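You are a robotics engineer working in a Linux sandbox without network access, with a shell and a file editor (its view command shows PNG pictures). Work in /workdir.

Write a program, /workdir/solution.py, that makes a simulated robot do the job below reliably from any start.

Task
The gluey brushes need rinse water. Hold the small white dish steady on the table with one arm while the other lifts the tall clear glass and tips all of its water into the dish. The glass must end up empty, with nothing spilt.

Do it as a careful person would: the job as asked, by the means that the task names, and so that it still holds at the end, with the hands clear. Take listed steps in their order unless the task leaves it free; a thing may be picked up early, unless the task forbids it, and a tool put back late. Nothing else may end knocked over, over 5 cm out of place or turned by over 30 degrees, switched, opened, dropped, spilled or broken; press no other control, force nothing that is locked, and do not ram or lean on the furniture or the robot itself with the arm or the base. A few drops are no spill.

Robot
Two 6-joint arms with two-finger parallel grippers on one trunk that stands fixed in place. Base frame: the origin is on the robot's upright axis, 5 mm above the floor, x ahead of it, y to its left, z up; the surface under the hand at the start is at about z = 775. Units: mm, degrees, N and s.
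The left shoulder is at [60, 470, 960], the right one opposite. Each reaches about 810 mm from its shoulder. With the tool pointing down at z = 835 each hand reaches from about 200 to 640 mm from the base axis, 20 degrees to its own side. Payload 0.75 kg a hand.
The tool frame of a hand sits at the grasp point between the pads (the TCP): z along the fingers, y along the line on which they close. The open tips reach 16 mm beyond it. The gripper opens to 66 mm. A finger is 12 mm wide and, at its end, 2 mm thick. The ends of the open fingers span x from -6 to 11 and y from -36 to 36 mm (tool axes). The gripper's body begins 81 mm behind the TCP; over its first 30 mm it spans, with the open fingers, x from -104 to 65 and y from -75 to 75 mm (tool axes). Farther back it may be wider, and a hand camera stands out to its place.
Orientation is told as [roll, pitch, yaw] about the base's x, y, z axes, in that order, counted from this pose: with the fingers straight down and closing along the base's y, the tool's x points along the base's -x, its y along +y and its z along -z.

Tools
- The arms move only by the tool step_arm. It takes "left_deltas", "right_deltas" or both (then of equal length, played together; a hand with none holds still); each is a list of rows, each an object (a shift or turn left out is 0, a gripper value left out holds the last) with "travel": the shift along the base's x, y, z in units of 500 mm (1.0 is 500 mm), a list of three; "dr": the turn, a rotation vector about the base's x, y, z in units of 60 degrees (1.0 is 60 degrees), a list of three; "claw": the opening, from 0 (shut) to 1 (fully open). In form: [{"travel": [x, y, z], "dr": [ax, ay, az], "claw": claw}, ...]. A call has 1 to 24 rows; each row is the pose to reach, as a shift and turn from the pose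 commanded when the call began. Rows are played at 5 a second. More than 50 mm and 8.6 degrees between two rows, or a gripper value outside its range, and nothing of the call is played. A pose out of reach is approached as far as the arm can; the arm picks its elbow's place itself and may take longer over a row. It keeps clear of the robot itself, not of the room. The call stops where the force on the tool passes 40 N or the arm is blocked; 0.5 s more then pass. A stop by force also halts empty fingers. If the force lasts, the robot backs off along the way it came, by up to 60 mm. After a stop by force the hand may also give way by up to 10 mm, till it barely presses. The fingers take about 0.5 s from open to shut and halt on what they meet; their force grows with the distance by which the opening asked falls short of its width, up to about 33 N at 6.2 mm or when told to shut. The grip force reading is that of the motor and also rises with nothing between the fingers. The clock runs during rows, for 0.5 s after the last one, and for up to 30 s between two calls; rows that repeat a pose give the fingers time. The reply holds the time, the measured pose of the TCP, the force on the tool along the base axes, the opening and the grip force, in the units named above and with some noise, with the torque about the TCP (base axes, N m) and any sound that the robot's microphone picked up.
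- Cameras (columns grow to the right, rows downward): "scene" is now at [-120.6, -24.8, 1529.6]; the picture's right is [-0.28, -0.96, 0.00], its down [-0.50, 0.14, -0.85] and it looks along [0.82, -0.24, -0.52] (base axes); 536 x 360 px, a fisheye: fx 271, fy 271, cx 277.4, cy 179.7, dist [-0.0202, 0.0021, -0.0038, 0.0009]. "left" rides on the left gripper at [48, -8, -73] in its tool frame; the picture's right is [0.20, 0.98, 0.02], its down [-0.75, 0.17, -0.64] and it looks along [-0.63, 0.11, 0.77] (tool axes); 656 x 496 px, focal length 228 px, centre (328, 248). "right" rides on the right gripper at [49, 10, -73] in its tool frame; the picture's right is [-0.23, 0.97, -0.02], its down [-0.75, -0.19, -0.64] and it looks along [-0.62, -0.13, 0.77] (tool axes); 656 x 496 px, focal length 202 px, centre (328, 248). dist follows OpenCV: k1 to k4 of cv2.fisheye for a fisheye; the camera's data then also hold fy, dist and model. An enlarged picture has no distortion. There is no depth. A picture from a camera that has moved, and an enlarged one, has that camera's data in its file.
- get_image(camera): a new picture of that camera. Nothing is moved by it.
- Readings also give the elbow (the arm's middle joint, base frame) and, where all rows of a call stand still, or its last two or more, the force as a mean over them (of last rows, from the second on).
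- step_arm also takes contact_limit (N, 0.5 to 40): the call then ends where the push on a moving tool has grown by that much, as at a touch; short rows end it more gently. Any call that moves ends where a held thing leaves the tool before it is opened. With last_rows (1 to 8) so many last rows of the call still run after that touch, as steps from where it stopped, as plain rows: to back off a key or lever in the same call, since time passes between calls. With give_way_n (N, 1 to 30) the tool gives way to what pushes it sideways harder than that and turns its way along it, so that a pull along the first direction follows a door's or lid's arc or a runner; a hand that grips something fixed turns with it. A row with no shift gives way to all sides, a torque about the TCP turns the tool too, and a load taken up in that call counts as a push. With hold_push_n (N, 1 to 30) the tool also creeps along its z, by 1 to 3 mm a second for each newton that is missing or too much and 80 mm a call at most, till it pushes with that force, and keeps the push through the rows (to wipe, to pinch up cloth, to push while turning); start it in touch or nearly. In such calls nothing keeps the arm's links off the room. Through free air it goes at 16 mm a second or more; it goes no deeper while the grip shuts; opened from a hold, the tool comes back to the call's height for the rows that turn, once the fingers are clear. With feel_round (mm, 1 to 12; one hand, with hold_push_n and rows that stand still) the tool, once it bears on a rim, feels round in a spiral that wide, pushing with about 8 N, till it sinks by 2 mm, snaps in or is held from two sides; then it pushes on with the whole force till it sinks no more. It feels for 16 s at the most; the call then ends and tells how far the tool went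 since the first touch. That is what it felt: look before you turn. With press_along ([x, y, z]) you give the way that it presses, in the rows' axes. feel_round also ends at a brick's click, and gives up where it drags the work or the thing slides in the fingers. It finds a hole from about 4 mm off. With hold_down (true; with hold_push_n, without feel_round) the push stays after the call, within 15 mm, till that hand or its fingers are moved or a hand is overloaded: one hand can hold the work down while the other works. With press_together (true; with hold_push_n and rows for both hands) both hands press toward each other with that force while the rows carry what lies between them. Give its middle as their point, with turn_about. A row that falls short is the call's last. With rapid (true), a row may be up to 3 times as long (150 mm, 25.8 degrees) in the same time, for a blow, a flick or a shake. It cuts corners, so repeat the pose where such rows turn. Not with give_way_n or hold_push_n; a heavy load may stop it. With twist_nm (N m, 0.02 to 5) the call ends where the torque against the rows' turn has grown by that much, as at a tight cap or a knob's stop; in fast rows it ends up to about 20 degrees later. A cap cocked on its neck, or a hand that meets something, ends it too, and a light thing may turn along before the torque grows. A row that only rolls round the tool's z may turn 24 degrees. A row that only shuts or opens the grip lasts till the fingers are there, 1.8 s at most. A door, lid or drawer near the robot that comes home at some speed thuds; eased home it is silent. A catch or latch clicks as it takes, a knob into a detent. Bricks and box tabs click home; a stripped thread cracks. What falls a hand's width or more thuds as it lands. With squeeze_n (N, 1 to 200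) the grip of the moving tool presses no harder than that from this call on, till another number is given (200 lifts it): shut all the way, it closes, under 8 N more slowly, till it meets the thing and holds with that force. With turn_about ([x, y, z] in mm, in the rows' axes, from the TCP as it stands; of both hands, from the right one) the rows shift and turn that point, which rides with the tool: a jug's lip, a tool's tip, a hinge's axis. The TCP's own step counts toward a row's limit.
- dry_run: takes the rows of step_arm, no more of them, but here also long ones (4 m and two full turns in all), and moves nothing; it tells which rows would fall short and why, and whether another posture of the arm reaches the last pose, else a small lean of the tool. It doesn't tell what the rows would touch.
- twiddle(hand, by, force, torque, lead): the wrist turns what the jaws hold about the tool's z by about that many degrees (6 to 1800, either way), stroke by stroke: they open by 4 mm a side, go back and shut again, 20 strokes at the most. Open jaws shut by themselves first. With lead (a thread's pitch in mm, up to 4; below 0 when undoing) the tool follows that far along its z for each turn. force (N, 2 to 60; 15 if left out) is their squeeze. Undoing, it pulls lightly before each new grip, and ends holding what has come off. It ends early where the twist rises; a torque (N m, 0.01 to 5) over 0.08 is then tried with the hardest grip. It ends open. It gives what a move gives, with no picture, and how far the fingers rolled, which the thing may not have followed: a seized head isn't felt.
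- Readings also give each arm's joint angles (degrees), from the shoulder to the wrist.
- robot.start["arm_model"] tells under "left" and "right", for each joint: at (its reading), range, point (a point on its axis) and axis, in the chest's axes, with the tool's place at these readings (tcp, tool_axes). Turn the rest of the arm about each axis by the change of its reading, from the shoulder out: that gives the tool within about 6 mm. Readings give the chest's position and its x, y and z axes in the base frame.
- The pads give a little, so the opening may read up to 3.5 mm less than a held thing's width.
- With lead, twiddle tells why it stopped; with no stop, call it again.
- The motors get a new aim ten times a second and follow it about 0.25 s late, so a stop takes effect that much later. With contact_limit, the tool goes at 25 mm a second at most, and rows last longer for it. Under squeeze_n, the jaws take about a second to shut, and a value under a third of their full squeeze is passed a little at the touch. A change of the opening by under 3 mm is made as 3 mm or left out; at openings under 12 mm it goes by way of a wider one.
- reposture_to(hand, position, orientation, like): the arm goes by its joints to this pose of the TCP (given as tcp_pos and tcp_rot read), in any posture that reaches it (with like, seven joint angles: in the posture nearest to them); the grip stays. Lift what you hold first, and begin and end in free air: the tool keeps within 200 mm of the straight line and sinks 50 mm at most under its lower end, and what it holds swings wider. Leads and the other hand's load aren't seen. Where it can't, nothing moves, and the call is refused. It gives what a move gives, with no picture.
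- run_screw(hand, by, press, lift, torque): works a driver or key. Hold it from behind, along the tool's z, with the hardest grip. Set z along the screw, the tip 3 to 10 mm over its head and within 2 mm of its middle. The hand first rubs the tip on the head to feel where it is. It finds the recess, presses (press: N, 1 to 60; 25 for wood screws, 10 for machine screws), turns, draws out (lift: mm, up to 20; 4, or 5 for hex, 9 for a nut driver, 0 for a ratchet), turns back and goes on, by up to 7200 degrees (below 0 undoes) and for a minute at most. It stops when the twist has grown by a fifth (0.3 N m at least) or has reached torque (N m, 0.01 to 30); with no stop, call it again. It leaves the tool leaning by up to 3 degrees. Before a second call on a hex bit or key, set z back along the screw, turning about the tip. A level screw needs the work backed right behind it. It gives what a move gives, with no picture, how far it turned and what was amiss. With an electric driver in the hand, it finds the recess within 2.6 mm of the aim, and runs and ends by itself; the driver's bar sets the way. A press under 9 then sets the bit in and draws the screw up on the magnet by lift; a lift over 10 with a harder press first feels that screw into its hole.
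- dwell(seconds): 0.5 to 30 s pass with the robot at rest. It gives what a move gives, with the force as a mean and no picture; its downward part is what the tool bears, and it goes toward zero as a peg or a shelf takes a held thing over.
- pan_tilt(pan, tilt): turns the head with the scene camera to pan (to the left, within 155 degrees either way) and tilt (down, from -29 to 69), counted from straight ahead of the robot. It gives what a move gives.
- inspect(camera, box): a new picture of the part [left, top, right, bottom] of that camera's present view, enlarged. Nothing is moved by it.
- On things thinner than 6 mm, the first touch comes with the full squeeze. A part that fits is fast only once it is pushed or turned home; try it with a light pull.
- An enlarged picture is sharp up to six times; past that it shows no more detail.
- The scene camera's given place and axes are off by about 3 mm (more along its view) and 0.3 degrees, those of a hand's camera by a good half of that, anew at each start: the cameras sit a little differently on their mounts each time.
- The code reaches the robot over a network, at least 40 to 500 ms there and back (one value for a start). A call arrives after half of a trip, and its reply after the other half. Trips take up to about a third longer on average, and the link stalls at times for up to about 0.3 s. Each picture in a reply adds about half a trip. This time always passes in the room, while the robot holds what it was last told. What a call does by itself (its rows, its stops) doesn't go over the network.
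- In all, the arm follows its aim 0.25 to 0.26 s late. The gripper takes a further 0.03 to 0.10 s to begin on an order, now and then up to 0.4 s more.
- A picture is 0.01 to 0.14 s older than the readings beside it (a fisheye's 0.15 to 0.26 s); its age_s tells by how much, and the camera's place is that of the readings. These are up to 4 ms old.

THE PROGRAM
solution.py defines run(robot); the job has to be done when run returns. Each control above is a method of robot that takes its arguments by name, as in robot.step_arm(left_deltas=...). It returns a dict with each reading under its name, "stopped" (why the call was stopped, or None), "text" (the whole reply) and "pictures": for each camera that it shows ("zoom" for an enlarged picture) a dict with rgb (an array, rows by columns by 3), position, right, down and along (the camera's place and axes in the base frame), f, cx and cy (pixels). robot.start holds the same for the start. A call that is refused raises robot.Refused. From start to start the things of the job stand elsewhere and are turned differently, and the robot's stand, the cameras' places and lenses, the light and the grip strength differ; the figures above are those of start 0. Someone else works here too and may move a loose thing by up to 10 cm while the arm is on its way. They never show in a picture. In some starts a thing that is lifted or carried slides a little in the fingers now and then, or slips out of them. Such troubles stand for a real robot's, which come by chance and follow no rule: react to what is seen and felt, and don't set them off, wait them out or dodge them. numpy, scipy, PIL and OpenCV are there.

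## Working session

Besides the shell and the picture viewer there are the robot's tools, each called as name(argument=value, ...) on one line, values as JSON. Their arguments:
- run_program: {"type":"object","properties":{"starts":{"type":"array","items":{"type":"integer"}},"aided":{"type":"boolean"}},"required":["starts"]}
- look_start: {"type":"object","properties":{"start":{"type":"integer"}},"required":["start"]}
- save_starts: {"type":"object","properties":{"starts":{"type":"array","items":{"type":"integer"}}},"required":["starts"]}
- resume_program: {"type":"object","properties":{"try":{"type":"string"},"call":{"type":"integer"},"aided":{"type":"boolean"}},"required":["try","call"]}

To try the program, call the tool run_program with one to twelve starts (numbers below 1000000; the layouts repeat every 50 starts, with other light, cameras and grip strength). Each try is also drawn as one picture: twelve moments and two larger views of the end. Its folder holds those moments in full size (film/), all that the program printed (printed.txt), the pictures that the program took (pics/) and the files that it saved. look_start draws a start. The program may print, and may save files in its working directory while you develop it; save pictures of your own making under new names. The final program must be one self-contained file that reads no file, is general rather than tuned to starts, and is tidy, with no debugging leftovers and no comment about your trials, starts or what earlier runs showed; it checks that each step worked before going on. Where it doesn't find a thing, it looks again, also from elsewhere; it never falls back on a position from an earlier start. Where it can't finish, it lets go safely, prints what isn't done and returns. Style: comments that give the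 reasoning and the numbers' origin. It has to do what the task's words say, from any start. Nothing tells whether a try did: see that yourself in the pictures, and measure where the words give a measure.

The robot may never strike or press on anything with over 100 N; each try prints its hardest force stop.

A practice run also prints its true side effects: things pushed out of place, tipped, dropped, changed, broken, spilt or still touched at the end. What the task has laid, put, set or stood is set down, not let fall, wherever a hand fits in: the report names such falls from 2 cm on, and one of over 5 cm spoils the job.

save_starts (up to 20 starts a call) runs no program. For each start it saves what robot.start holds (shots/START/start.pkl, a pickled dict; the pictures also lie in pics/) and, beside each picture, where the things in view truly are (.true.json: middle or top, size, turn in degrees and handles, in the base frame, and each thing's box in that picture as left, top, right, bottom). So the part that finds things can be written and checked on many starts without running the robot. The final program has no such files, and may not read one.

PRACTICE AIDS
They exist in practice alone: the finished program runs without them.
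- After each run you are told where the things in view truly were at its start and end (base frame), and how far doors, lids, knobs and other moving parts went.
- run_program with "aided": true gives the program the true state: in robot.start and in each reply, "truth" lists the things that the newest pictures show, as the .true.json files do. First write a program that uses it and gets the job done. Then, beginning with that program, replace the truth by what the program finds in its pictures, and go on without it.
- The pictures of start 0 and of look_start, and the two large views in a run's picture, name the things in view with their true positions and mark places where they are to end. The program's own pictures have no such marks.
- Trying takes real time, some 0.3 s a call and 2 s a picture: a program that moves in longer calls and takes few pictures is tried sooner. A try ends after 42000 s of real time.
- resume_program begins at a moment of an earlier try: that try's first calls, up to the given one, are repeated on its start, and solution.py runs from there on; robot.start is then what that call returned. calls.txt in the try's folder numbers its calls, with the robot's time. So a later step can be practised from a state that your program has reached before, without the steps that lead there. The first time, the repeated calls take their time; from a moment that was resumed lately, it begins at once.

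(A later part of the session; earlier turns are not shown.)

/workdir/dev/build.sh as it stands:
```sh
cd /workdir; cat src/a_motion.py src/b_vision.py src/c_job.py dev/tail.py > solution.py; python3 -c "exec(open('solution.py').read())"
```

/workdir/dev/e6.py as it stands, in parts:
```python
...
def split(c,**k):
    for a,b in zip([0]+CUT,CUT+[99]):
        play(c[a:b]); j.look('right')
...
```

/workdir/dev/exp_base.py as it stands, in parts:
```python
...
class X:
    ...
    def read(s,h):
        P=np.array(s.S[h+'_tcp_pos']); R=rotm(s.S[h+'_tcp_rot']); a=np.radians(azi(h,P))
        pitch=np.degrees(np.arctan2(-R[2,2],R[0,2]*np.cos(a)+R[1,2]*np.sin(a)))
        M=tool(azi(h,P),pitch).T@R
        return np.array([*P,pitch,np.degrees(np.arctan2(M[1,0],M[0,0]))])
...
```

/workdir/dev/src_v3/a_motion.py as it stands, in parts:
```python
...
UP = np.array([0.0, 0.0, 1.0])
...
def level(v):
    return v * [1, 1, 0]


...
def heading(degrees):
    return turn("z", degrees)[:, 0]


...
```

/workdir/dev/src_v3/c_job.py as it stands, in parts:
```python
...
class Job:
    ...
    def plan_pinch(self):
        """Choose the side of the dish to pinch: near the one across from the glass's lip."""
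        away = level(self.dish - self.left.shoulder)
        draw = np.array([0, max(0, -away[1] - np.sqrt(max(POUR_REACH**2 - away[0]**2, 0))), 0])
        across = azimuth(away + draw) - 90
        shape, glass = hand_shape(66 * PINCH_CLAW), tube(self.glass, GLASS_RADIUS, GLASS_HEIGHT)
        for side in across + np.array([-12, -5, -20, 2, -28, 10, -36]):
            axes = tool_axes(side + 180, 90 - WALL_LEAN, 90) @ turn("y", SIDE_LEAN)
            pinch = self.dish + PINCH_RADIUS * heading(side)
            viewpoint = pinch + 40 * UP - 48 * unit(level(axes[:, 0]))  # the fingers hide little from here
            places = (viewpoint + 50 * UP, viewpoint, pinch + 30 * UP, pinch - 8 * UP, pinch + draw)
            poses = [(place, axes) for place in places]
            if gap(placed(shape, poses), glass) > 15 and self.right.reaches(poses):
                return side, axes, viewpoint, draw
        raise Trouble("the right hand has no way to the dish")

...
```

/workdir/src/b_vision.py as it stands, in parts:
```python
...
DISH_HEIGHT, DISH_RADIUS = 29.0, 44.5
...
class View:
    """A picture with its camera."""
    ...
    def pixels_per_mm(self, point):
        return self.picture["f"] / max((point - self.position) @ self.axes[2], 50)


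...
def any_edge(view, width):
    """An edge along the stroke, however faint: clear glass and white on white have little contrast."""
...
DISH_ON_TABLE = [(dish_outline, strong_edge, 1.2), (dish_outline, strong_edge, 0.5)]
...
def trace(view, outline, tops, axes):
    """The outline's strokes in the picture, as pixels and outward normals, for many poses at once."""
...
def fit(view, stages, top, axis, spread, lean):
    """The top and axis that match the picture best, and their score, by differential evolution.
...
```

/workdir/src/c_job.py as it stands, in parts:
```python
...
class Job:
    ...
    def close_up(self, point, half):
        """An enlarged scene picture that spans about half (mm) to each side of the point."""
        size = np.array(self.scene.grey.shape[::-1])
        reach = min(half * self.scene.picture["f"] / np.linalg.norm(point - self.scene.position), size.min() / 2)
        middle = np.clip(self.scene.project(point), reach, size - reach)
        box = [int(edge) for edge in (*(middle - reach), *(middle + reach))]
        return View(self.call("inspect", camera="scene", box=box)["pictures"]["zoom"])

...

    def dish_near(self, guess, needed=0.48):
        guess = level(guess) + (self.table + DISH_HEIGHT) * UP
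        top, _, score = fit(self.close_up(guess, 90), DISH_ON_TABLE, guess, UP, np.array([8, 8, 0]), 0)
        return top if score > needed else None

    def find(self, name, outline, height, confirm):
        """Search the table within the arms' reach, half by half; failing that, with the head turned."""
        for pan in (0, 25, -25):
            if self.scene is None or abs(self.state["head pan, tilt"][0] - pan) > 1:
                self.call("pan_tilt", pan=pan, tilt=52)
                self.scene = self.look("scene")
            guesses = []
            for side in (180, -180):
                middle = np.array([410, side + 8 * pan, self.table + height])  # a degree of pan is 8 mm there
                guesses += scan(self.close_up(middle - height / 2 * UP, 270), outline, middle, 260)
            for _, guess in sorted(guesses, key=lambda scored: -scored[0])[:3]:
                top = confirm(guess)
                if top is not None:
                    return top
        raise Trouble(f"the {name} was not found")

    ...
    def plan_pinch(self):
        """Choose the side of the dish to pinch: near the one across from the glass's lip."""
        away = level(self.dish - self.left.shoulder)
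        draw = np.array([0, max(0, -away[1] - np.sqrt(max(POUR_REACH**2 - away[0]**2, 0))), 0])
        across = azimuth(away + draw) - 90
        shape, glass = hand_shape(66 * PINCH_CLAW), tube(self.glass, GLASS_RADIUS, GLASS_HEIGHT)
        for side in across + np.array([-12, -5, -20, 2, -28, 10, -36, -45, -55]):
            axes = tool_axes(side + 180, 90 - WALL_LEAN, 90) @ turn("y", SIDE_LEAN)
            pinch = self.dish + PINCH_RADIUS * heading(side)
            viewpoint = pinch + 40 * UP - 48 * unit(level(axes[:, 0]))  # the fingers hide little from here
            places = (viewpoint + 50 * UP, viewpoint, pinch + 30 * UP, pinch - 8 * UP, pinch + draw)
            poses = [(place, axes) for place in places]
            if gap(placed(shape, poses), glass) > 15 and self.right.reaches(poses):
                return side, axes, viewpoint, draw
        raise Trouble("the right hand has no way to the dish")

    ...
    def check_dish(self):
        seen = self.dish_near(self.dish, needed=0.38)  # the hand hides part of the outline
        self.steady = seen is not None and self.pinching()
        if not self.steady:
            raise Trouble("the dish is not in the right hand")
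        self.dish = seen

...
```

```bash
cd /workdir && ls runs | tail -14 && cat runs/056_start78/printed.txt | tail -20; python3 dev/log.py 056_start78 dish | head -40; cat dev/tail.py
```

```text
055_start85
055_start86
056_start119
056_start52
056_start53
056_start55
056_start60
056_start68
056_start75
056_start78
056_start79
056_start87
056_start88
056_start89
Trying again: the dish is not where it was.
Trying again: the dish is not in the right hand.
Done: the glass stands empty, its water is in the dish.
8 9s find/glass_near FIT 0.92 [319 246 924] d [0.7 2.0 -0.7] tilt 0.0  D[514 41] z772 t0
11 9s find/dish_near FIT 0.56 [509 40 803] d [-1.4 -0.5 0.0] tilt 0.0  D[514 41] z772 t0
13 17s hold_dish/sweep miss [-1 0 -0] lag [-0.2 0.2 1.3] F [-22 -16 -1] 26.0 0.0 D[514 41] z772 t0
14 18s hold_dish/move miss [0 -3 -7] lag [0.1 0.5 -0.2] F [3 2 5] 26.0 0.0 D[514 41] z772 t0
15 18s hold_dish/dish_from_hand FIT 0.37 [511 50 802] d [2.4 10.6 -1.0] tilt 14.7  D[514 41] z772 t0
15 18s hold_dish/dish_from_hand TROUBLE ('the dish is not where it was',)
21 26s find/glass_near FIT 0.92 [319 246 924] d [-3.3 -2.0 -0.1] tilt 0.0  D[514 41] z772 t0
24 26s find/dish_near FIT 0.56 [509 40 803] d [-1.3 -0.5 0.0] tilt 0.0  D[514 41] z772 t0
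26 34s hold_dish/sweep miss [1 -1 0] lag [-0.2 0.1 1.4] F [-22 -17 -1] 26.0 0.1 D[514 41] z772 t0
27 35s hold_dish/move miss [-0 -1 -4] lag [-0.1 0.3 0.5] F [4 2 5] 26.0 0.0 D[514 41] z772 t0
28 35s hold_dish/dish_from_hand FIT 0.53 [517 42 811] d [8.4 2.0 7.7] tilt 3.2  D[514 41] z772 t0
29 37s hold_dish/move miss [-3 -2 -13] lag [-0.0 1.9 0.6] F [7 4 -2] 26.0 0.1 D[514 41] z772 t0
30 38s hold_dish/move miss [-3 -1 -11] lag [-0.1 2.9 0.5] F [21 15 -6] 26.0 0.0 D[514 41] z772 t0
31 40s hold_dish/move miss [-1 0 1] lag [0.2 2.8 0.8] F [2 3 -7] 26.0 0.0 D[514 41] z772 t0
32 40s hold_dish/dish_from_hand FIT 0.38 [516 40 809] d [-0.7 -2.0 -1.6] tilt 3.2  D[514 41] z772 t0
33 42s hold_dish/move miss [1 -0 -0] lag [0.1 0.3 0.7] F [-8 -6 4] 26.0 0.1 D[514 41] z772 t0
34 45s pinch_dish/grip [488.8 8.8 811.1] F [6 5 5] 5.1 7.5 D[513 40] z771 t3
35 46s hold_dish/grip [488.2 8.0 808.4] F [7 5 2] 16.1 0.0 D[513 40] z772 t0
36 49s pinch_dish/grip [489.2 8.7 811.5] F [6 4 4] 4.8 7.6 D[513 39] z771 t3
37 49s check_dish/dish_near FIT 0.38 [511 38 803] d [2.1 -1.2 0.0] tilt 0.0  D[513 39] z771 t3
37 49s hold_dish/check_dish TROUBLE ('the dish is not in the right hand',)
43 58s find/glass_near FIT 0.92 [318 246 925] d [-3.7 -2.2 0.4] tilt 0.0  D[513 39] z772 t0
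46 58s find/dish_near FIT 0.57 [507 37 804] d [1.2 -2.6 0.0] tilt 0.0  D[513 39] z772 t0
48 65s hold_dish/sweep miss [0 -2 -5] lag [-0.1 -0.1 1.9] F [-24 -17 -0] 26.8 0.0 D[513 39] z772 t0
49 66s hold_dish/move miss [-1 -1 -6] lag [-0.1 0.4 0.6] F [3 2 4] 26.8 0.1 D[513 39] z772 t0
50 66s hold_dish/dish_from_hand FIT 0.46 [516 39 810] d [8.8 1.9 6.6] tilt 3.2  D[513 39] z772 t0
51 68s hold_dish/move miss [-1 -3 -15] lag [-0.0 2.2 0.2] F [15 11 -1] 26.8 0.0 D[513 39] z772 t0
52 70s hold_dish/move miss [-1 -2 -9] lag [-0.1 3.1 -0.0] F [21 17 -6] 26.8 0.1 D[513 39] z772 t0
53 71s hold_dish/move miss [-1 -1 -3] lag [-0.0 3.4 -0.4] F [16 11 -7] 26.8 0.1 D[513 39] z772 t0
54 72s hold_dish/move miss [-1 -1 -1] lag [-0.1 3.3 -0.3] F [15 12 -7] 26.8 0.0 D[513 39] z772 t0
55 72s hold_dish/dish_from_hand FIT 0.32 [515 38 808] d [-0.9 -0.8 -2.0] tilt 3.2  D[513 39] z772 t0
56 74s hold_dish/move miss [-3 -2 -5] lag [-0.0 -0.1 1.5] F [2 1 4] 26.8 0.0 D[513 39] z772 t0
57 76s hold_dish/move miss [1 2 -1] lag [-0.0 0.8 0.2] F [-21 -16 3] 26.8 0.0 D[513 39] z772 t0
58 79s pinch_dish/grip [487.6 10.1 808.3] F [-10 -9 3] 5.5 7.7 D[513 40] z772 t0
59 81s hold_dish/grip [487.1 10.1 808.0] F [-8 -6 2] 16.4 0.1 D[513 40] z772 t0
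60 83s pinch_dish/grip [487.9 9.9 809.9] F [-20 -16 3] 5.1 7.8 D[513 40] z771 t2
61 83s check_dish/dish_near FIT 0.46 [508 38 804] d [1.0 0.5 0.0] tilt 0.0  D[513 40] z771 t2
92 116s check_dish/dish_near FIT 0.50 [508 38 803] d [-0.0 -0.1 0.0] tilt 0.0  D[513 40] z771 t2
139 182s find/dish_near FIT 0.55 [509 39 801] d [-0.6 -1.3 0.0] tilt 0.0  D[512 40] z772 t0


# ---------------- dev logging ----------------
import pickle as _pk, sys as _sys, traceback as _tb
_LOG=[]; _TR={}; _ST={}
def _where():
    f=_sys._getframe(2); n=[]
    while f:
        if f.f_code.co_filename.endswith('solution.py') and not f.f_code.co_name.startswith(('_','<')) and f.f_code.co_name not in('call','run','do','play','follow','look'): n.append(f.f_code.co_name)
        f=f.f_back
    return '/'.join(n[::-1])
class _Spy:
    def __init__(s,r): s._r=r; s.start=r.start; s.Refused=r.Refused; s._n=0
    def __getattr__(s,name):
        def _f(**k):
            r=getattr(s._r,name)(**k); s._n+=1
            for t in r.get('truth',[]) or []:
                if t['name'] in('tall glass','small dish'): _TR[t['name']]=dict(t,at=s._n)
            _ST.update({a:b for a,b in r.items() if a not in('pictures','truth','text')})
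            _LOG.append(dict(start={a:b for a,b in s.start.items() if a!='pictures'} if s._n==1 else None,call=name,n=s._n,tag=_where(),T=dict(_TR),state=dict(_ST),pictures=r.get('pictures'),text=r['text'],stopped=r.get('stopped')))
            return r
        return _f
_fit=fit
def fit(view,stages,top,axis,*a,**k):
    r=_fit(view,stages,top,axis,*a,**k)
    kind=next(n for n,v in globals().items() if v is stages)
    _LOG.append(dict(call='fit',tag=_where(),kind=kind,picture=view.picture,guess=(top,axis,*a),result=r,T=dict(_TR),state=dict(_ST))); return r
_scan=scan
def scan(view,outline,middle,half):
    r=_scan(view,outline,middle,half); _LOG.append(dict(call='scan',tag=_where(),what=outline.__name__,picture=view.picture,middle=middle,result=r,T=dict(_TR),state=dict(_ST))); return r
_follow=Arm.follow
def _fol(s,poses,**k):
    a=s.joints_for(*s.pose()); _follow(s,poses,**k); e=s.joints_for(*s.pose())
    _LOG.append(dict(call='move',tag=_where(),side=s.side,start=a,goal=s.joints_for(*poses[-1]),end=e,command=s.command,miss=s.pose()[0]-poses[-1][0],T=dict(_TR),state=dict(_ST)))
Arm.follow=_fol
def _tinit(s,*a): Exception.__init__(s,*a); _LOG.append(dict(call='trouble',tag=_where(),text=str(a),state=dict(_ST),T=dict(_TR)))
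Trouble.__init__=_tinit
def wet(j):
    j.close_up(j.dish-29*UP,170); j.look('right')
def dbg_before(j): wet(j)
def dbg_after(j): wet(j)
_aim=Job.aim
def _aim2(j):
    r=_aim(j); dbg_before(j); _LOG.append(dict(call='aim',tag='aim',table=j.table,dish=j.dish,offset=j.offset,rim=j.rim(),skew=j.skew,T=dict(_TR),state=dict(_ST))); return r
Job.aim=_aim2
_pour=Job.pour
def _pour2(j):
    _pour(j); dbg_after(j); _LOG.append(dict(call='poured',tag='poured',T=dict(_TR),state=dict(_ST)))
Job.pour=_pour2
_run=run
def run(robot):
    try: _run(_Spy(robot))
    except Exception as e: print('CRASH',repr(e),[(f.name,f.lineno) for f in _tb.extract_tb(e.__traceback__)][2:])
    finally: _pk.dump(_LOG,open('log.pkl','wb'))
```

```bash
cd /workdir && cat > dev/chk.py <<'E'
import pickle,glob,sys,numpy as np
rows=[]
for pat in sys.argv[1:]:
  for f in sorted(glob.glob(f'runs/{pat}/log.pkl')):
    L=pickle.load(open(f,'rb'))
    last=None
    for e in L:
        if e['call']=='fit' and e['kind']=='DISH_ON_TABLE':
            t=e['T'].get('small dish'); 
            p=np.array(t.get('middle',t.get('top'))) if t else np.zeros(3)
            err=np.linalg.norm((e['result'][0]-p)[:2])
            rows.append((e['tag'].split('/')[-2],f.split('/')[1],e['result'][2],err))
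for tag in ('find','check_dish'):
    R=sorted([r for r in rows if r[0]==tag],key=lambda r:r[2])
    print(tag,len(R))
    good=[r for r in R if r[3]<12]; bad=[r for r in R if r[3]>=12]
    print(' good lowest',[(r[1],round(r[2],2),round(r[3],1)) for r in good[:8]])
    print(' bad highest',[(r[1],round(r[2],2),round(r[3],1)) for r in bad[-8:]])
E
python3 dev/chk.py '051*' '054*' '055*' '056*'
```

```text
Traceback (most recent call last):
  File "/workdir/dev/chk.py", line 11, in <module>
    err=np.linalg.norm((e['result'][0]-p)[:2])
                        ~~~~~~~~~~~~~~^~
TypeError: unsupported operand type(s) for -: 'float' and 'NoneType'
```

```bash
cd /workdir && python3 - <<'E'
import pickle
L=pickle.load(open('runs/056_start78/log.pkl','rb'))
print(L[10]['T'])
E
```

```text
{'tall glass': {'name': 'tall glass', 'centre': [324.0, 248.0, 847.0], 'size': [64.0, 62.0, 150.0], 'yaw': -83.0, 'tilt': 0, 'foot_top_z': [772.0, 922.0], 'at': 8}, 'small dish': {'name': 'small dish', 'centre': [514.0, 41.0, 787.0], 'size': [90.0, 88.0, 29.0], 'yaw': 4.0, 'tilt': 0, 'foot_top_z': [772.0, 802.0], 'at': 8}}
```

```bash
cd /workdir && sed -i "s/p=np.array(t.get('middle',t.get('top'))) if t else np.zeros(3)/p=np.array(t['centre']) if t else np.zeros(3)/" dev/chk.py && python3 dev/chk.py '051*' '054*' '055*' '056*'
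```

```text
find 111
 good lowest [('054_start71', np.float32(0.49), np.float64(9.6)), ('056_start88', np.float32(0.53), np.float64(2.7)), ('051_start54', np.float32(0.53), np.float64(2.4)), ('054_start71', np.float32(0.53), np.float64(8.5)), ('051_start54', np.float32(0.53), np.float64(2.4)), ('056_start88', np.float32(0.53), np.float64(3.4)), ('051_start54', np.float32(0.54), np.float64(2.5)), ('054_start67', np.float32(0.54), np.float64(7.9))]
 bad highest []
check_dish 92
 good lowest [('056_start78', np.float32(0.38), np.float64(2.2)), ('055_start86', np.float32(0.38), np.float64(2.7)), ('055_start86', np.float32(0.4), np.float64(3.1)), ('056_start88', np.float32(0.41), np.float64(4.5)), ('051_start56', np.float32(0.42), np.float64(9.3)), ('054_start71', np.float32(0.42), np.float64(7.4)), ('056_start75', np.float32(0.43), np.float64(4.6)), ('054_start69', np.float32(0.44), np.float64(8.0))]
 bad highest []
```

```bash
cd /workdir && cat > dev/chk.py <<'E'
import pickle,glob,sys,numpy as np
rows=[]
for pat in sys.argv[1:]:
  for f in sorted(glob.glob(f'runs/{pat}/log.pkl')):
    try: L=pickle.load(open(f,'rb'))
    except Exception: continue
    for e in L:
        if isinstance(e,dict) and e.get('call')=='fit' and e.get('kind')=='DISH_ON_TABLE':
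            t=e['T'].get('small dish')
            if not t: continue
            err=np.linalg.norm((e['result'][0]-np.array(t['centre']))[:2])
            rows.append((e['tag'].split('/')[-2] if '/' in e['tag'] else e['tag'],f.split('/')[1],float(e['result'][2]),float(err)))
for tag in sorted({r[0] for r in rows}):
    R=sorted([r for r in rows if r[0]==tag],key=lambda r:r[2])
    print(tag,len(R))
    good=[r for r in R if r[3]<14]; bad=[r for r in R if r[3]>=14]
    print(' good lowest',[(r[1],round(r[2],2),round(r[3],1)) for r in good[:12]])
    print(' bad highest',[(r[1],round(r[2],2),round(r[3],1)) for r in bad[-8:]])
E
time python3 dev/chk.py '0[345]*'; ls dev
```

```text
check_dish 102
 good lowest [('056_start78', 0.38, 2.2), ('055_start86', 0.38, 2.7), ('055_start86', 0.4, 3.1), ('056_start88', 0.41, 4.5), ('051_start56', 0.42, 9.3), ('054_start71', 0.42, 7.4), ('056_start75', 0.43, 4.6), ('054_start69', 0.44, 8.0), ('054_start69', 0.46, 8.1), ('056_start78', 0.46, 5.3), ('056_start88', 0.46, 3.5), ('056_start119', 0.46, 4.1)]
 bad highest []
find 130
 good lowest [('054_start71', 0.49, 9.6), ('056_start88', 0.53, 2.7), ('051_start54', 0.53, 2.4), ('054_start71', 0.53, 8.5), ('051_start54', 0.53, 2.4), ('056_start88', 0.53, 3.4), ('051_start54', 0.54, 2.5), ('054_start67', 0.54, 7.9), ('051_start50', 0.54, 1.8), ('051_start54', 0.54, 1.7), ('054_start67', 0.55, 6.8), ('051_start50', 0.55, 2.0)]
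 bad highest []
a.py
area.py
build.sh
chk.py
cover.py
data.py
dishout.py
dishset.pkl
dishset.py
dishvar.pkl
dishvar.py
dishvar1.pkl
dishvar2.pkl
e1.py
e2.py
e3.py
e4.py
e5.py
e6.py
e7.py
e8.py
exp_base.py
fits.py
fr.py
gl.py
lat.py
lib.py
lip.py
log.py
m1.png
m2.png
m3.png
mont.py
moves.py
pinch.py
pool.py
res.py
seq.py
slide.py
slip.py
src_v1
src_v2
src_v3
study.py
summ.py
survey.py
t1.py
t10.py
t2.py
t3.py
t4.py
t5.py
t6.py
t7.py
t8.py
t9.py
tail.py
td.py
things.py
tips.py
tq.py
vt.py
w2.py
weak.py
wet.py
x_lift.py
real	0m3.293s
user	0m0.547s
sys	0m0.892s
```

```bash
cd /workdir && nproc && cat > dev/fp.py <<'E'
import pickle,glob,sys,numpy as np
from multiprocessing import Pool
src=''.join(open(f'src/{n}.py').read() for n in('a_motion','b_vision','c_job')); exec(src)
def one(f):
    L=pickle.load(open(f,'rb')); out=[]; rng=np.random.default_rng(1); n=0; m=0
    for e in L:
        t=e['T'].get('small dish') if 'T' in e else None
        if not t: continue
        c=np.array(t['centre'])
        if e['call']=='scan' and e['what']=='dish_outline' and n<2:
            n+=1; v=View(e['picture'])
            for s,g in e['result']:
                top,_,sc=fit(v,DISH_ON_TABLE,g,UP,np.array([8,8,0]),0)
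                out.append(('scan',f.split('/')[1],float(sc),float(np.linalg.norm((top-c)[:2])),float(s)))
        if e['call']=='fit' and e['kind']=='DISH_ON_TABLE' and 'check' in e['tag'] and m<1:
            m+=1; v=View(e['picture'])
            for a in range(0,360,60):
                top,_,sc=fit(v,DISH_ON_TABLE,e['result'][0]+45*heading(a),UP,np.array([8,8,0]),0)
                out.append(('near',f.split('/')[1],float(sc),float(np.linalg.norm((top-c)[:2])),0))
    return out
if __name__=='__main__':
    fs=[f for p in sys.argv[1:] for f in sorted(glob.glob(f'runs/{p}/log.pkl'))]
    with Pool(4) as p: rows=sum(p.map(one,fs),[])
    for tag in('scan','near'):
        R=sorted([r for r in rows if r[0]==tag],key=lambda r:r[2])
        good=[r for r in R if r[3]<14]; bad=[r for r in R if r[3]>=14]
        print(tag,len(good),len(bad))
        print(' good lowest',[(r[1],round(r[2],2),round(r[4],2)) for r in good[:6]])
        print(' bad highest',[(r[1],round(r[2],2),round(r[3]),round(r[4],2)) for r in bad[-10:]])
E
time OMP_NUM_THREADS=1 python3 dev/fp.py '051*' '054*' '055*' '056*'
```

```text
2
scan 90 186
 good lowest [('055_start85', 0.36, 0.33), ('051_start58', 0.42, 0.39), ('055_start81', 0.46, 0.3), ('055_start81', 0.46, 0.47), ('054_start64', 0.46, 0.45), ('056_start119', 0.5, 0.52)]
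 bad highest [('054_start72', 0.52, 196, 0.3), ('054_start69', 0.53, 235, 0.36), ('056_start53', 0.53, 307, 0.44), ('054_start72', 0.54, 415, 0.35), ('054_start67', 0.54, 381, 0.38), ('055_start82', 0.54, 374, 0.41), ('054_start71', 0.54, 402, 0.41), ('055_start86', 0.55, 248, 0.44), ('051_start61', 0.63, 364, 0.3), ('056_start68', 0.63, 441, 0.6)]
near 120 156
 good lowest [('056_start79', 0.31, 0), ('055_start86', 0.31, 0), ('056_start79', 0.31, 0), ('051_start57', 0.32, 0), ('055_start86', 0.32, 0), ('055_start76', 0.32, 0)]
 bad highest [('051_start51', 0.41, 35, 0), ('056_start119', 0.41, 28, 0), ('055_start76', 0.41, 36, 0), ('055_start81', 0.41, 48, 0), ('051_start56', 0.41, 24, 0), ('056_start55', 0.41, 29, 0), ('051_start51', 0.41, 35, 0), ('056_start55', 0.41, 29, 0), ('056_start119', 0.41, 28, 0), ('055_start81', 0.41, 48, 0)]
real	0m29.841s
user	0m51.720s
sys	0m5.148s
```

```bash
cd /workdir && cat > dev/fp.py <<'E'
import pickle,glob,sys,numpy as np
from multiprocessing import Pool
src=''.join(open(f'src/{n}.py').read() for n in('a_motion','b_vision','c_job')); exec(src)
CUES=[('strong.5',strong_edge,.5),('any.5',any_edge,.5),('any.8',any_edge,.8),('any1.2',any_edge,1.2),('crisp.5',crisp_edge,.5),('crisp.8',crisp_edge,.8)]
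def alls(v,top): return [float(c(v,max(w*v.pixels_per_mm(top),1))(*trace(v,dish_outline,top[None],UP[None])).mean()) for _,c,w in CUES]
def one(f):
    L=pickle.load(open(f,'rb')); out=[]; n=0; m=0; name=f.split('/')[1]; sc=[]
    for e in L:
        t=e['T'].get('small dish') if 'T' in e else None
        if not t: continue
        c=np.array(t['centre']); err=lambda p: float(np.linalg.norm((p-c)[:2]))
        if e['call']=='scan' and e['what']=='dish_outline':
            sc+=[(float(s),err(g)) for s,g in e['result']]
            if len(sc)==6:
                out.append(('margin',name,max([s for s,d in sc if d<20]+[0]),max(s for s,d in sc if d>=20))); sc=[]
            if n<2:
                n+=1; v=View(e['picture'])
                for s,g in e['result']:
                    top,_,_=fit(v,DISH_ON_TABLE,g,UP,np.array([8,8,0]),0)
                    if err(top)>20: out.append(('scanbad',name,err(top),alls(v,top)))
        if e['call']=='fit' and e['kind']=='DISH_ON_TABLE':
            v=View(e['picture']); out.append(('check' if 'check_dish' in e['tag'] else 'find',name,err(e['result'][0]),alls(v,e['result'][0])))
            if 'check_dish' in e['tag'] and m<1:
                m+=1
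                for a in range(0,360,60):
                    top,_,_=fit(v,DISH_ON_TABLE,e['result'][0]+50*heading(a),UP,np.array([8,8,0]),0)
                    if err(top)>20: out.append(('nearbad',name,err(top),alls(v,top)))
    return out
if __name__=='__main__':
    fs=[f for p in sys.argv[1:] for f in sorted(glob.glob(f'runs/{p}/log.pkl'))]
    with Pool(2) as p: rows=sum(p.map(one,fs),[])
    print('margins',[(r[1],round(r[2],2),round(r[3],2)) for r in sorted([r for r in rows if r[0]=='margin'],key=lambda r:r[2]-r[3])[:8]])
    print([c[0] for c in CUES]); np.set_printoptions(precision=2)
    for tag,q in(('find',(0,5,50)),('check',(0,5,50)),('scanbad',(100,95,50)),('nearbad',(100,95,50))):
        A=np.array([r[3] for r in rows if r[0]==tag]); print(tag,len(A)); print(np.percentile(A,q,axis=0))
E
time OMP_NUM_THREADS=1 python3 dev/fp.py '051*' '054*' '055*' '056*'
```

```text
margins [('056_start68', 0.72, 0.64), ('056_start68', 0.71, 0.6), ('051_start50', 0.67, 0.53), ('051_start50', 0.69, 0.54), ('054_start65', 0.73, 0.56), ('054_start65', 0.75, 0.57), ('051_start50', 0.71, 0.53), ('054_start65', 0.74, 0.56)]
['strong.5', 'any.5', 'any.8', 'any1.2', 'crisp.5', 'crisp.8']
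find 111
[[0.49 0.52 0.65 0.74 0.22 0.25]
 [0.54 0.57 0.68 0.77 0.24 0.27]
 [0.59 0.62 0.74 0.82 0.31 0.36]]
check 92
[[0.38 0.28 0.38 0.47 0.04 0.07]
 [0.42 0.33 0.42 0.49 0.11 0.13]
 [0.52 0.42 0.5  0.57 0.17 0.21]]
scanbad 186
[[0.63 0.39 0.39 0.39 0.34 0.34]
 [0.52 0.31 0.31 0.33 0.28 0.28]
 [0.42 0.24 0.24 0.24 0.06 0.06]]
nearbad 192
[[0.41 0.28 0.38 0.49 0.14 0.17]
 [0.4  0.26 0.37 0.46 0.07 0.1 ]
 [0.3  0.15 0.2  0.25 0.03 0.04]]
real	0m38.777s
user	1m8.918s
sys	0m4.685s
```

```bash
cd /workdir && cp -r src dev/src_v4 && python3 - <<'E'
p='src/c_job.py'; s=open(p).read()
old=s[s.index('    def dish_near('):s.index('    def find(self')]
new='''    def dish_near(self, guess, needed=0.5):
        guess = level(guess) + (self.table + DISH_HEIGHT) * UP
        view = self.close_up(guess, 90)
        top, _, _ = fit(view, DISH_ON_TABLE, guess, UP, np.array([8, 8, 0]), 0)
        # Clutter has strong steps too, but only the dish has an edge running along most of the outline.
        share = any_edge(view, 0.8 * view.pixels_per_mm(top))(*trace(view, dish_outline, top[None], UP[None]))
        return top if share.mean() > needed else None

'''
s=s.replace(old,new)
assert 'needed=0.38)  # the hand hides part of the outline' in s
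s=s.replace('needed=0.38)  # the hand hides part of the outline','needed=0.3)  # the hand hides up to half of the outline')
s=s.replace('[-12, -5, -20, 2, -28, 10, -36, -45, -55]','[-12, -5, -20, 2, -28, 10, -36]')
open(p,'w').write(s)
E
python3 - <<'E'
import pickle,glob,numpy as np
src=''.join(open(f'/workdir/src/{n}.py').read() for n in('a_motion','b_vision','c_job')); exec(src)
w=[]
for f in glob.glob('/workdir/runs/05[156]*/log.pkl'):
    for e in pickle.load(open(f,'rb')):
        if e['call']=='fit' and e['kind']=='DISH_ON_TABLE': w.append(0.8*View(e['picture']).pixels_per_mm(e['result'][0]))
print(min(w),max(w))
E
cat src/a_motion.py src/b_vision.py src/c_job.py > solution.py && python3 -m py_compile solution.py && grep -n -i "truth\|open(\|pickle" solution.py; awk 'length>120' solution.py
```

```text
1.691693520874476 2.00682363899157
```

run_program(starts=[100,101,102,103,104,105,106,107,108,109,110,111], aided=false)

```text
start 100: the program ran to its end; ended at 135 s after 106 calls; force stops 0; side effects: none; picture: runs/057_start100/film.png
truly, at the start (base frame, mm): tall glass middle [410.0, 122.0, 850.0], turned -63.0 degrees; small dish middle [373.0, -145.0, 790.0], turned 79.0 degrees; soft mop brush middle [528.0, -324.0, 783.0], turned -170.0 degrees; heart stamp middle [595.0, -290.0, 799.0], turned -149.0 degrees; kitchen scale middle [614.0, 141.0, 784.0], turned -84.0 degrees; jar lid middle [660.0, -193.0, 798.0], turned -65.0 degrees
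truly, at the end (base frame, mm): tall glass middle [412.0, 115.0, 850.0], turned -68.0 degrees; small dish middle [312.0, -114.0, 790.0], turned 73.0 degrees; soft mop brush middle [528.0, -324.0, 783.0], turned -170.0 degrees; heart stamp middle [595.0, -290.0, 799.0], turned -149.0 degrees; ring stamp middle [645.0, -355.0, 799.0], turned -20.0 degrees; magenta flake jar middle [606.0, -645.0, 792.0], turned -92.0 degrees
truly, parts that move: dial turns from 0 (shut) to 355 (open) degrees: 0 at the start, 0 to 0 on the way, 0 at the end; kitchen scale tare button slides from 0 (shut) to 2 (open) mm: -0 at the start, -0 to -0 on the way, -0 at the end
Trying again: the dish is not where it was.
Done: the glass stands empty, its water is in the dish.

start 101: the program ran to its end; ended at 190 s after 116 calls; force stops 0; side effects: none; picture: runs/057_start101/film.png
truly, at the start (base frame, mm): tall glass middle [443.0, 172.0, 847.0], turned 57.0 degrees; small dish middle [428.0, -126.0, 787.0], turned -151.0 degrees; soft mop brush middle [624.0, -158.0, 780.0], turned -174.0 degrees; kitchen scale tare button middle [625.0, 240.0, 791.0], slid to -0.0 (shut 0.0, open 2.0); ring stamp middle [682.0, -219.0, 797.0], turned -107.0 degrees
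truly, at the end (base frame, mm): tall glass middle [440.0, 176.0, 847.0], turned 57.0 degrees; small dish middle [384.0, -176.0, 787.0], turned -148.0 degrees; kitchen scale middle [700.0, 310.0, 781.0], turned -80.0 degrees; kitchen scale tare button middle [625.0, 240.0, 791.0], slid to -0.0 (shut 0.0, open 2.0); magenta flake jar middle [687.0, -483.0, 789.0], turned -94.0 degrees
truly, parts that move: kitchen scale tare button slides from 0 (shut) to 2 (open) mm: -0 at the start, -0 to -0 on the way, -0 at the end; dial turns from 0 (shut) to 355 (open) degrees: 0 at the start, 0 to 0 on the way, 0 at the end
Trying again: the dish is not where it was.
Done: the glass stands empty, its water is in the dish.

start 102: the program ran to its end; ended at 128 s after 91 calls; force stops 0; side effects: none; picture: runs/057_start102/film.png
truly, at the start (base frame, mm): tall glass middle [394.0, 107.0, 857.0], turned 48.0 degrees; small dish middle [444.0, -87.0, 797.0], turned -167.0 degrees; kitchen scale tare button middle [613.0, 194.0, 802.0], slid to -0.0 (shut 0.0, open 2.0)
truly, at the end (base frame, mm): tall glass middle [396.0, 104.0, 857.0], turned 48.0 degrees; small dish middle [450.0, -78.0, 797.0], turned -169.0 degrees; kitchen scale tare button middle [613.0, 194.0, 802.0], slid to -0.0 (shut 0.0, open 2.0); kitchen scale middle [707.0, 234.0, 791.0], turned -99.0 degrees; soft mop brush middle [632.0, -247.0, 790.0], turned -165.0 degrees
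truly, parts that move: kitchen scale tare button slides from 0 (shut) to 2 (open) mm: -0 at the start, -0 to -0 on the way, -0 at the end; dial turns from 0 (shut) to 355 (open) degrees: 0 at the start, 0 to 0 on the way, 0 at the end
Done: the glass stands empty, its water is in the dish.

start 103: the program ran to its end; ended at 133 s after 97 calls; force stops 0; side effects: none; picture: runs/057_start103/film.png
truly, at the start (base frame, mm): tall glass middle [467.0, 55.0, 856.0], turned 107.0 degrees; small dish middle [375.0, -135.0, 796.0], turned 120.0 degrees; kitchen scale tare button middle [520.0, 208.0, 800.0], slid to -0.0 (shut 0.0, open 2.0); soft mop brush middle [550.0, -203.0, 789.0], turned -4.0 degrees; dial middle [639.0, 92.0, 829.0], turned to 0.0 degrees (shut 0.0, open 355.0); heart stamp middle [633.0, -155.0, 806.0], turned -71.0 degrees; ring stamp middle [607.0, -275.0, 806.0], turned -94.0 degrees; kitchen timer middle [639.0, 92.0, 798.0], turned -23.0 degrees; kitchen scale middle [602.0, 269.0, 790.0], turned -85.0 degrees; jar lid middle [663.0, -74.0, 804.0], turned -93.0 degrees
truly, at the end (base frame, mm): tall glass middle [470.0, 49.0, 856.0], turned 102.0 degrees; small dish middle [375.0, -132.0, 796.0], turned 118.0 degrees; kitchen scale middle [602.0, 269.0, 790.0], turned -85.0 degrees; soft mop brush middle [550.0, -203.0, 789.0], turned -4.0 degrees; ring stamp middle [607.0, -275.0, 806.0], turned -94.0 degrees; magenta flake jar middle [650.0, -519.0, 798.0], turned -88.0 degrees
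truly, parts that move: kitchen scale tare button slides from 0 (shut) to 2 (open) mm: -0 at the start, -0 to -0 on the way, -0 at the end; dial turns from 0 (shut) to 355 (open) degrees: 0 at the start, 0 to 0 on the way, 0 at the end
Done: the glass stands empty, its water is in the dish.

start 104: the program ran to its end; ended at 152 s after 97 calls; force stops 0; side effects: none; picture: runs/057_start104/film.png
truly, at the start (base frame, mm): tall glass middle [471.0, 42.0, 862.0], turned 0.0 degrees; small dish middle [316.0, -139.0, 802.0], turned 165.0 degrees; soft mop brush middle [528.0, -177.0, 795.0], turned -8.0 degrees; kitchen scale tare button middle [489.0, 204.0, 806.0], slid to -0.0 (shut 0.0, open 2.0); ring stamp middle [619.0, -214.0, 811.0], turned -36.0 degrees; heart stamp middle [660.0, -121.0, 811.0], turned -134.0 degrees
truly, at the end (base frame, mm): tall glass middle [483.0, 38.0, 862.0], turned 17.0 degrees; small dish middle [316.0, -140.0, 802.0], turned 164.0 degrees; kitchen scale middle [564.0, 274.0, 796.0], turned -79.0 degrees; magenta flake jar middle [618.0, -495.0, 804.0], turned -90.0 degrees; soft mop brush middle [528.0, -177.0, 795.0], turned -8.0 degrees; large black card middle [633.0, -594.0, 790.0], its own corners [[513.0, -461.0, 790.0], [537.0, -746.0, 790.0], [752.0, -728.0, 790.0], [728.0, -443.0, 790.0]], 100% lying open; paper sheet middle [653.0, -564.0, 789.0], its own corners [[532.0, -436.0, 789.0], [559.0, -714.0, 789.0], [774.0, -692.0, 789.0], [746.0, -414.0, 789.0]], 100% lying open; paper sheet middle [662.0, -564.0, 790.0], its own corners [[541.0, -436.0, 789.0], [568.0, -714.0, 789.0], [783.0, -692.0, 792.0], [755.0, -415.0, 790.0]], 100% lying open; ring stamp middle [619.0,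 -214.0, 811.0], turned -36.0 degrees
truly, parts that move: kitchen scale tare button slides from 0 (shut) to 2 (open) mm: -0 at the start, -0 to -0 on the way, -0 at the end; dial turns from 0 (shut) to 355 (open) degrees: 0 at the start, 0 to 0 on the way, 0 at the end
Done: the glass stands empty, its water is in the dish.

start 105: the program ran to its end; ended at 120 s after 93 calls; force stops 0; side effects: none; picture: runs/057_start105/film.png
truly, at the start (base frame, mm): tall glass middle [383.0, 96.0, 861.0], turned -56.0 degrees; small dish middle [428.0, -181.0, 801.0], turned -155.0 degrees; kitchen scale tare button middle [546.0, 116.0, 805.0], slid to -0.0 (shut 0.0, open 2.0); soft mop brush middle [578.0, -313.0, 794.0], turned -4.0 degrees; dial middle [668.0, 10.0, 834.0], turned to 0.0 degrees (shut 0.0, open 355.0)
truly, at the end (base frame, mm): tall glass middle [383.0, 99.0, 861.0], turned -55.0 degrees; small dish middle [431.0, -178.0, 801.0], turned -155.0 degrees; soft mop brush middle [578.0, -313.0, 794.0], turned -4.0 degrees; ring stamp middle [670.0, -380.0, 810.0], turned -113.0 degrees; kitchen scale middle [633.0, 169.0, 795.0], turned -91.0 degrees
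truly, parts that move: kitchen scale tare button slides from 0 (shut) to 2 (open) mm: -0 at the start, -0 to -0 on the way, -0 at the end; dial turns from 0 (shut) to 355 (open) degrees: 0 at the start, 0 to 0 on the way, 0 at the end
Done: the glass stands empty, its water is in the dish.

start 106: the program ran to its end; ended at 136 s after 104 calls; force stops 0; side effects: none; picture: runs/057_start106/film.png
truly, at the start (base frame, mm): tall glass middle [246.0, 110.0, 857.0], turned 149.0 degrees; small dish middle [431.0, -52.0, 796.0], turned -90.0 degrees; soft mop brush middle [512.0, -198.0, 790.0], turned -168.0 degrees; kitchen scale tare button middle [504.0, 210.0, 801.0], slid to -0.0 (shut 0.0, open 2.0); heart stamp middle [580.0, -129.0, 806.0], turned -155.0 degrees; jar lid middle [614.0, -59.0, 805.0], turned -37.0 degrees
truly, at the end (base frame, mm): tall glass middle [244.0, 108.0, 857.0], turned 148.0 degrees; small dish middle [429.0, -54.0, 796.0], turned -92.0 degrees; kitchen scale middle [581.0, 277.0, 791.0], turned -81.0 degrees; soft mop brush middle [512.0, -198.0, 790.0], turned -168.0 degrees; ring stamp middle [603.0, -274.0, 806.0], turned -74.0 degrees; large black card middle [623.0, -613.0, 785.0], its own corners [[500.0, -482.0, 785.0], [530.0, -767.0, 784.0], [745.0, -745.0, 785.0], [715.0, -460.0, 785.0]], 100% lying open; paper sheet middle [642.0, -583.0, 784.0], its own corners [[518.0, -457.0, 784.0], [552.0, -734.0, 784.0], [766.0, -708.0, 784.0], [733.0, -431.0, 784.0]], 100% lying open; paper sheet middle [651.0, -583.0, 784.0], its own corners [[527.0, -457.0, 784.0], [561.0, -735.0, 784.0], [775.0, -709.0, 787.0], [742.0, -432.0, 784.0]], 100% lying open
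truly, parts that move: kitchen scale tare button slides from 0 (shut) to 2 (open) mm: -0 at the start, -0 to -0 on the way, -0 at the end; dial turns from 0 (shut) to 355 (open) degrees: 0 at the start, 0 to 0 on the way, 0 at the end
Done: the glass stands empty, its water is in the dish.

start 107: the program ran to its end; ended at 150 s after 110 calls; force stops 0; side effects: none; picture: runs/057_start107/film.png
truly, at the start (base frame, mm): tall glass middle [313.0, 123.0, 856.0], turned -131.0 degrees; small dish middle [460.0, -37.0, 796.0], turned 146.0 degrees; kitchen scale tare button middle [515.0, 220.0, 800.0], slid to -0.0 (shut 0.0, open 2.0); dial middle [594.0, 100.0, 829.0], turned to 0.0 degrees (shut 0.0, open 355.0); kitchen scale middle [606.0, 267.0, 790.0], turned -95.0 degrees; kitchen timer middle [594.0, 100.0, 798.0], turned -105.0 degrees; soft mop brush middle [504.0, -211.0, 789.0], turned -7.0 degrees; ring stamp middle [558.0, -195.0, 805.0], turned -101.0 degrees; jar lid middle [630.0, -85.0, 804.0], turned -94.0 degrees; jar lid middle [697.0, 70.0, 808.0], turned -38.0 degrees
truly, at the end (base frame, mm): tall glass middle [313.0, 118.0, 856.0], turned -134.0 degrees; small dish middle [418.0, -96.0, 796.0], turned 145.0 degrees; kitchen scale middle [606.0, 267.0, 790.0], turned -95.0 degrees; soft mop brush middle [504.0, -211.0, 789.0], turned -7.0 degrees; ring stamp middle [558.0, -195.0, 805.0], turned -101.0 degrees; large black card middle [597.0, -631.0, 784.0], its own corners [[481.0, -495.0, 784.0], [498.0, -780.0, 783.0], [714.0, -767.0, 784.0], [697.0, -482.0, 784.0]], 100% lying open; paper sheet middle [618.0, -601.0, 783.0], its own corners [[500.0, -470.0, 783.0], [521.0, -749.0, 783.0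], [736.0, -732.0, 783.0], [716.0, -454.0, 783.0]], 100% lying open; paper sheet middle [627.0, -602.0, 783.0], its own corners [[509.0, -471.0, 783.0], [530.0, -749.0, 783.0], [745.0, -733.0, 786.0], [725.0, -455.0, 784.0]], 100% lying open; jar lid middle [678.0, -505.0, 790.0], turned -131.0 degrees; pad lid middle [690.0, -351.0, 796.0], turned -80.0 degrees
truly, parts that move: kitchen scale tare button slides from 0 (shut) to 2 (open) mm: -0 at the start, -0 to -0 on the way, -0 at the end; dial turns from 0 (shut) to 355 (open) degrees: 0 at the start, 0 to 0 on the way, 0 at the end
Trying again: the dish is not where it was.
Done: the glass stands empty, its water is in the dish.

start 108: the program ran to its end; ended at 140 s after 108 calls; force stops 0; side effects: none; picture: runs/057_start108/film.png
truly, at the start (base frame, mm): tall glass middle [390.0, 51.0, 849.0], turned -35.0 degrees; small dish middle [431.0, -83.0, 788.0], turned -152.0 degrees; kitchen scale tare button middle [643.0, 59.0, 793.0], slid to -0.0 (shut 0.0, open 2.0)
truly, at the end (base frame, mm): tall glass middle [390.0, 48.0, 849.0], turned -38.0 degrees; small dish middle [424.0, -80.0, 788.0], turned -141.0 degrees; soft mop brush middle [615.0, -356.0, 782.0], turned -174.0 degrees
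truly, parts that move: kitchen scale tare button slides from 0 (shut) to 2 (open) mm: -0 at the start, -0 to -0 on the way, -0 at the end; dial turns from 0 (shut) to 355 (open) degrees: 0 at the start, 0 to 0 on the way, 0 at the end
Trying again: the dish is not where it was.
Done: the glass stands empty, its water is in the dish.

start 109: the program ran to its end; ended at 134 s after 101 calls; force stops 0; side effects: none; picture: runs/057_start109/film.png
truly, at the start (base frame, mm): tall glass middle [406.0, 122.0, 855.0], turned 137.0 degrees; small dish middle [419.0, -155.0, 795.0], turned 64.0 degrees; soft mop brush middle [534.0, -219.0, 788.0], turned -7.0 degrees; ring stamp middle [588.0, -196.0, 805.0], turned -94.0 degrees; jar lid middle [660.0, -93.0, 804.0], turned -125.0 degrees; empty jar middle [660.0, -93.0, 794.0], turned -125.0 degrees; heart stamp middle [672.0, -171.0, 805.0], turned -145.0 degrees; dial middle [637.0, 94.0, 828.0], turned to 0.0 degrees (shut 0.0, open 355.0); kitchen scale tare button middle [562.0, 194.0, 799.0], slid to -0.0 (shut 0.0, open 2.0)
truly, at the end (base frame, mm): tall glass middle [395.0, 128.0, 855.0], turned 114.0 degrees; small dish middle [421.0, -149.0, 795.0], turned 71.0 degrees; soft mop brush middle [534.0, -219.0, 788.0], turned -7.0 degrees; magenta flake jar middle [617.0, -539.0, 797.0], turned -91.0 degrees; kitchen scale middle [647.0, 251.0, 789.0], turned -89.0 degrees; kitchen scale tare button middle [562.0, 194.0, 799.0], slid to -0.0 (shut 0.0, open 2.0); ring stamp middle [588.0, -196.0, 805.0], turned -94.0 degrees; large black card middle [630.0, -638.0, 783.0], its own corners [[513.0, -503.0, 783.0], [531.0, -788.0, 783.0], [747.0, -774.0, 783.0], [728.0, -489.0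, 783.0]], 100% lying open; paper sheet middle [651.0, -608.0, 782.0], its own corners [[532.0, -478.0, 782.0], [554.0, -756.0, 782.0], [770.0, -739.0, 782.0], [747.0, -460.0, 782.0]], 100% lying open
truly, parts that move: dial turns from 0 (shut) to 355 (open) degrees: 0 at the start, 0 to 0 on the way, 0 at the end; kitchen scale tare button slides from 0 (shut) to 2 (open) mm: -0 at the start, -0 to -0 on the way, -0 at the end
Done: the glass stands empty, its water is in the dish.

start 110: the program ran to its end; ended at 134 s after 96 calls; force stops 0; side effects: none; picture: runs/057_start110/film.png
truly, at the start (base frame, mm): tall glass middle [285.0, 96.0, 854.0], turned -72.0 degrees; small dish middle [424.0, -199.0, 794.0], turned 27.0 degrees; kitchen scale tare button middle [520.0, 180.0, 798.0], slid to -0.0 (shut 0.0, open 2.0); soft mop brush middle [521.0, -215.0, 787.0], turned -5.0 degrees; heart stamp middle [597.0, -159.0, 803.0], turned -66.0 degrees
truly, at the end (base frame, mm): tall glass middle [277.0, 94.0, 854.0], turned -74.0 degrees; small dish middle [421.0, -201.0, 794.0], turned 27.0 degrees; kitchen scale middle [590.0, 255.0, 788.0], turned -76.0 degrees; soft mop brush middle [521.0, -215.0, 787.0], turned -5.0 degrees; ring stamp middle [635.0, -275.0, 803.0], turned -63.0 degrees; large black card middle [637.0, -629.0, 782.0], its own corners [[514.0, -499.0, 782.0], [546.0, -783.0, 781.0], [761.0, -759.0, 782.0], [729.0, -475.0, 782.0]], 100% lying open; paper sheet middle [657.0, -598.0, 781.0], its own corners [[532.0, -473.0, 781.0], [568.0, -751.0, 781.0], [782.0, -723.0, 781.0], [746.0, -446.0, 781.0]], 100% lying open
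truly, parts that move: kitchen scale tare button slides from 0 (shut) to 2 (open) mm: -0 at the start, -0 to -0 on the way, -0 at the end; dial turns from 0 (shut) to 355 (open) degrees: 0 at the start, 0 to 0 on the way, 0 at the end
Done: the glass stands empty, its water is in the dish.

start 111: the program ran to its end; ended at 158 s after 98 calls; force stops 0; side effects: none; picture: runs/057_start111/film.png
truly, at the start (base frame, mm): tall glass middle [334.0, 189.0, 849.0], turned 12.0 degrees; small dish middle [366.0, -121.0, 788.0], turned 32.0 degrees; kitchen scale tare button middle [511.0, 140.0, 793.0], slid to -0.0 (shut 0.0, open 2.0); kitchen scale middle [585.0, 210.0, 783.0], turned -79.0 degrees; soft mop brush middle [511.0, -240.0, 782.0], turned -9.0 degrees; dial middle [712.0, 81.0, 821.0], turned to 0.0 degrees (shut 0.0, open 355.0); jar lid middle [630.0, -111.0, 797.0], turned -117.0 degrees
truly, at the end (base frame, mm): tall glass middle [340.0, 188.0, 849.0], turned 12.0 degrees; small dish middle [365.0, -123.0, 788.0], turned 32.0 degrees; soft mop brush middle [511.0, -240.0, 782.0], turned -9.0 degrees; magenta flake jar middle [585.0, -562.0, 790.0], turned -93.0 degrees; ring stamp middle [599.0, -291.0, 798.0], turned -99.0 degrees; kitchen scale middle [585.0, 210.0, 783.0], turned -79.0 degrees; large black card middle [595.0, -662.0, 776.0], its own corners [[482.0, -523.0, 776.0], [492.0, -809.0, 776.0], [708.0, -801.0, 777.0], [698.0, -515.0, 777.0]], 100% lying open; paper sheet middle [617.0, -632.0, 776.0], its own corners [[502.0, -498.0, 776.0], [516.0, -777.0, 776.0], [732.0, -766.0, 776.0], [717.0, -487.0, 776.0]], 100% lying open; paper sheet middle [626.0, -633.0, 776.0], its own corners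 [[511.0, -499.0, 776.0], [525.0, -778.0, 776.0], [741.0, -767.0, 779.0], [726.0, -488.0, 776.0]], 100% lying open; jar lid middle [678.0, -538.0, 782.0], turned -133.0 degrees
truly, parts that move: kitchen scale tare button slides from 0 (shut) to 2 (open) mm: -0 at the start, -0 to -0 on the way, -0 at the end; dial turns from 0 (shut) to 355 (open) degrees: 0 at the start, 0 to 0 on the way, 0 at the end
Done: the glass stands empty, its water is in the dish.
```

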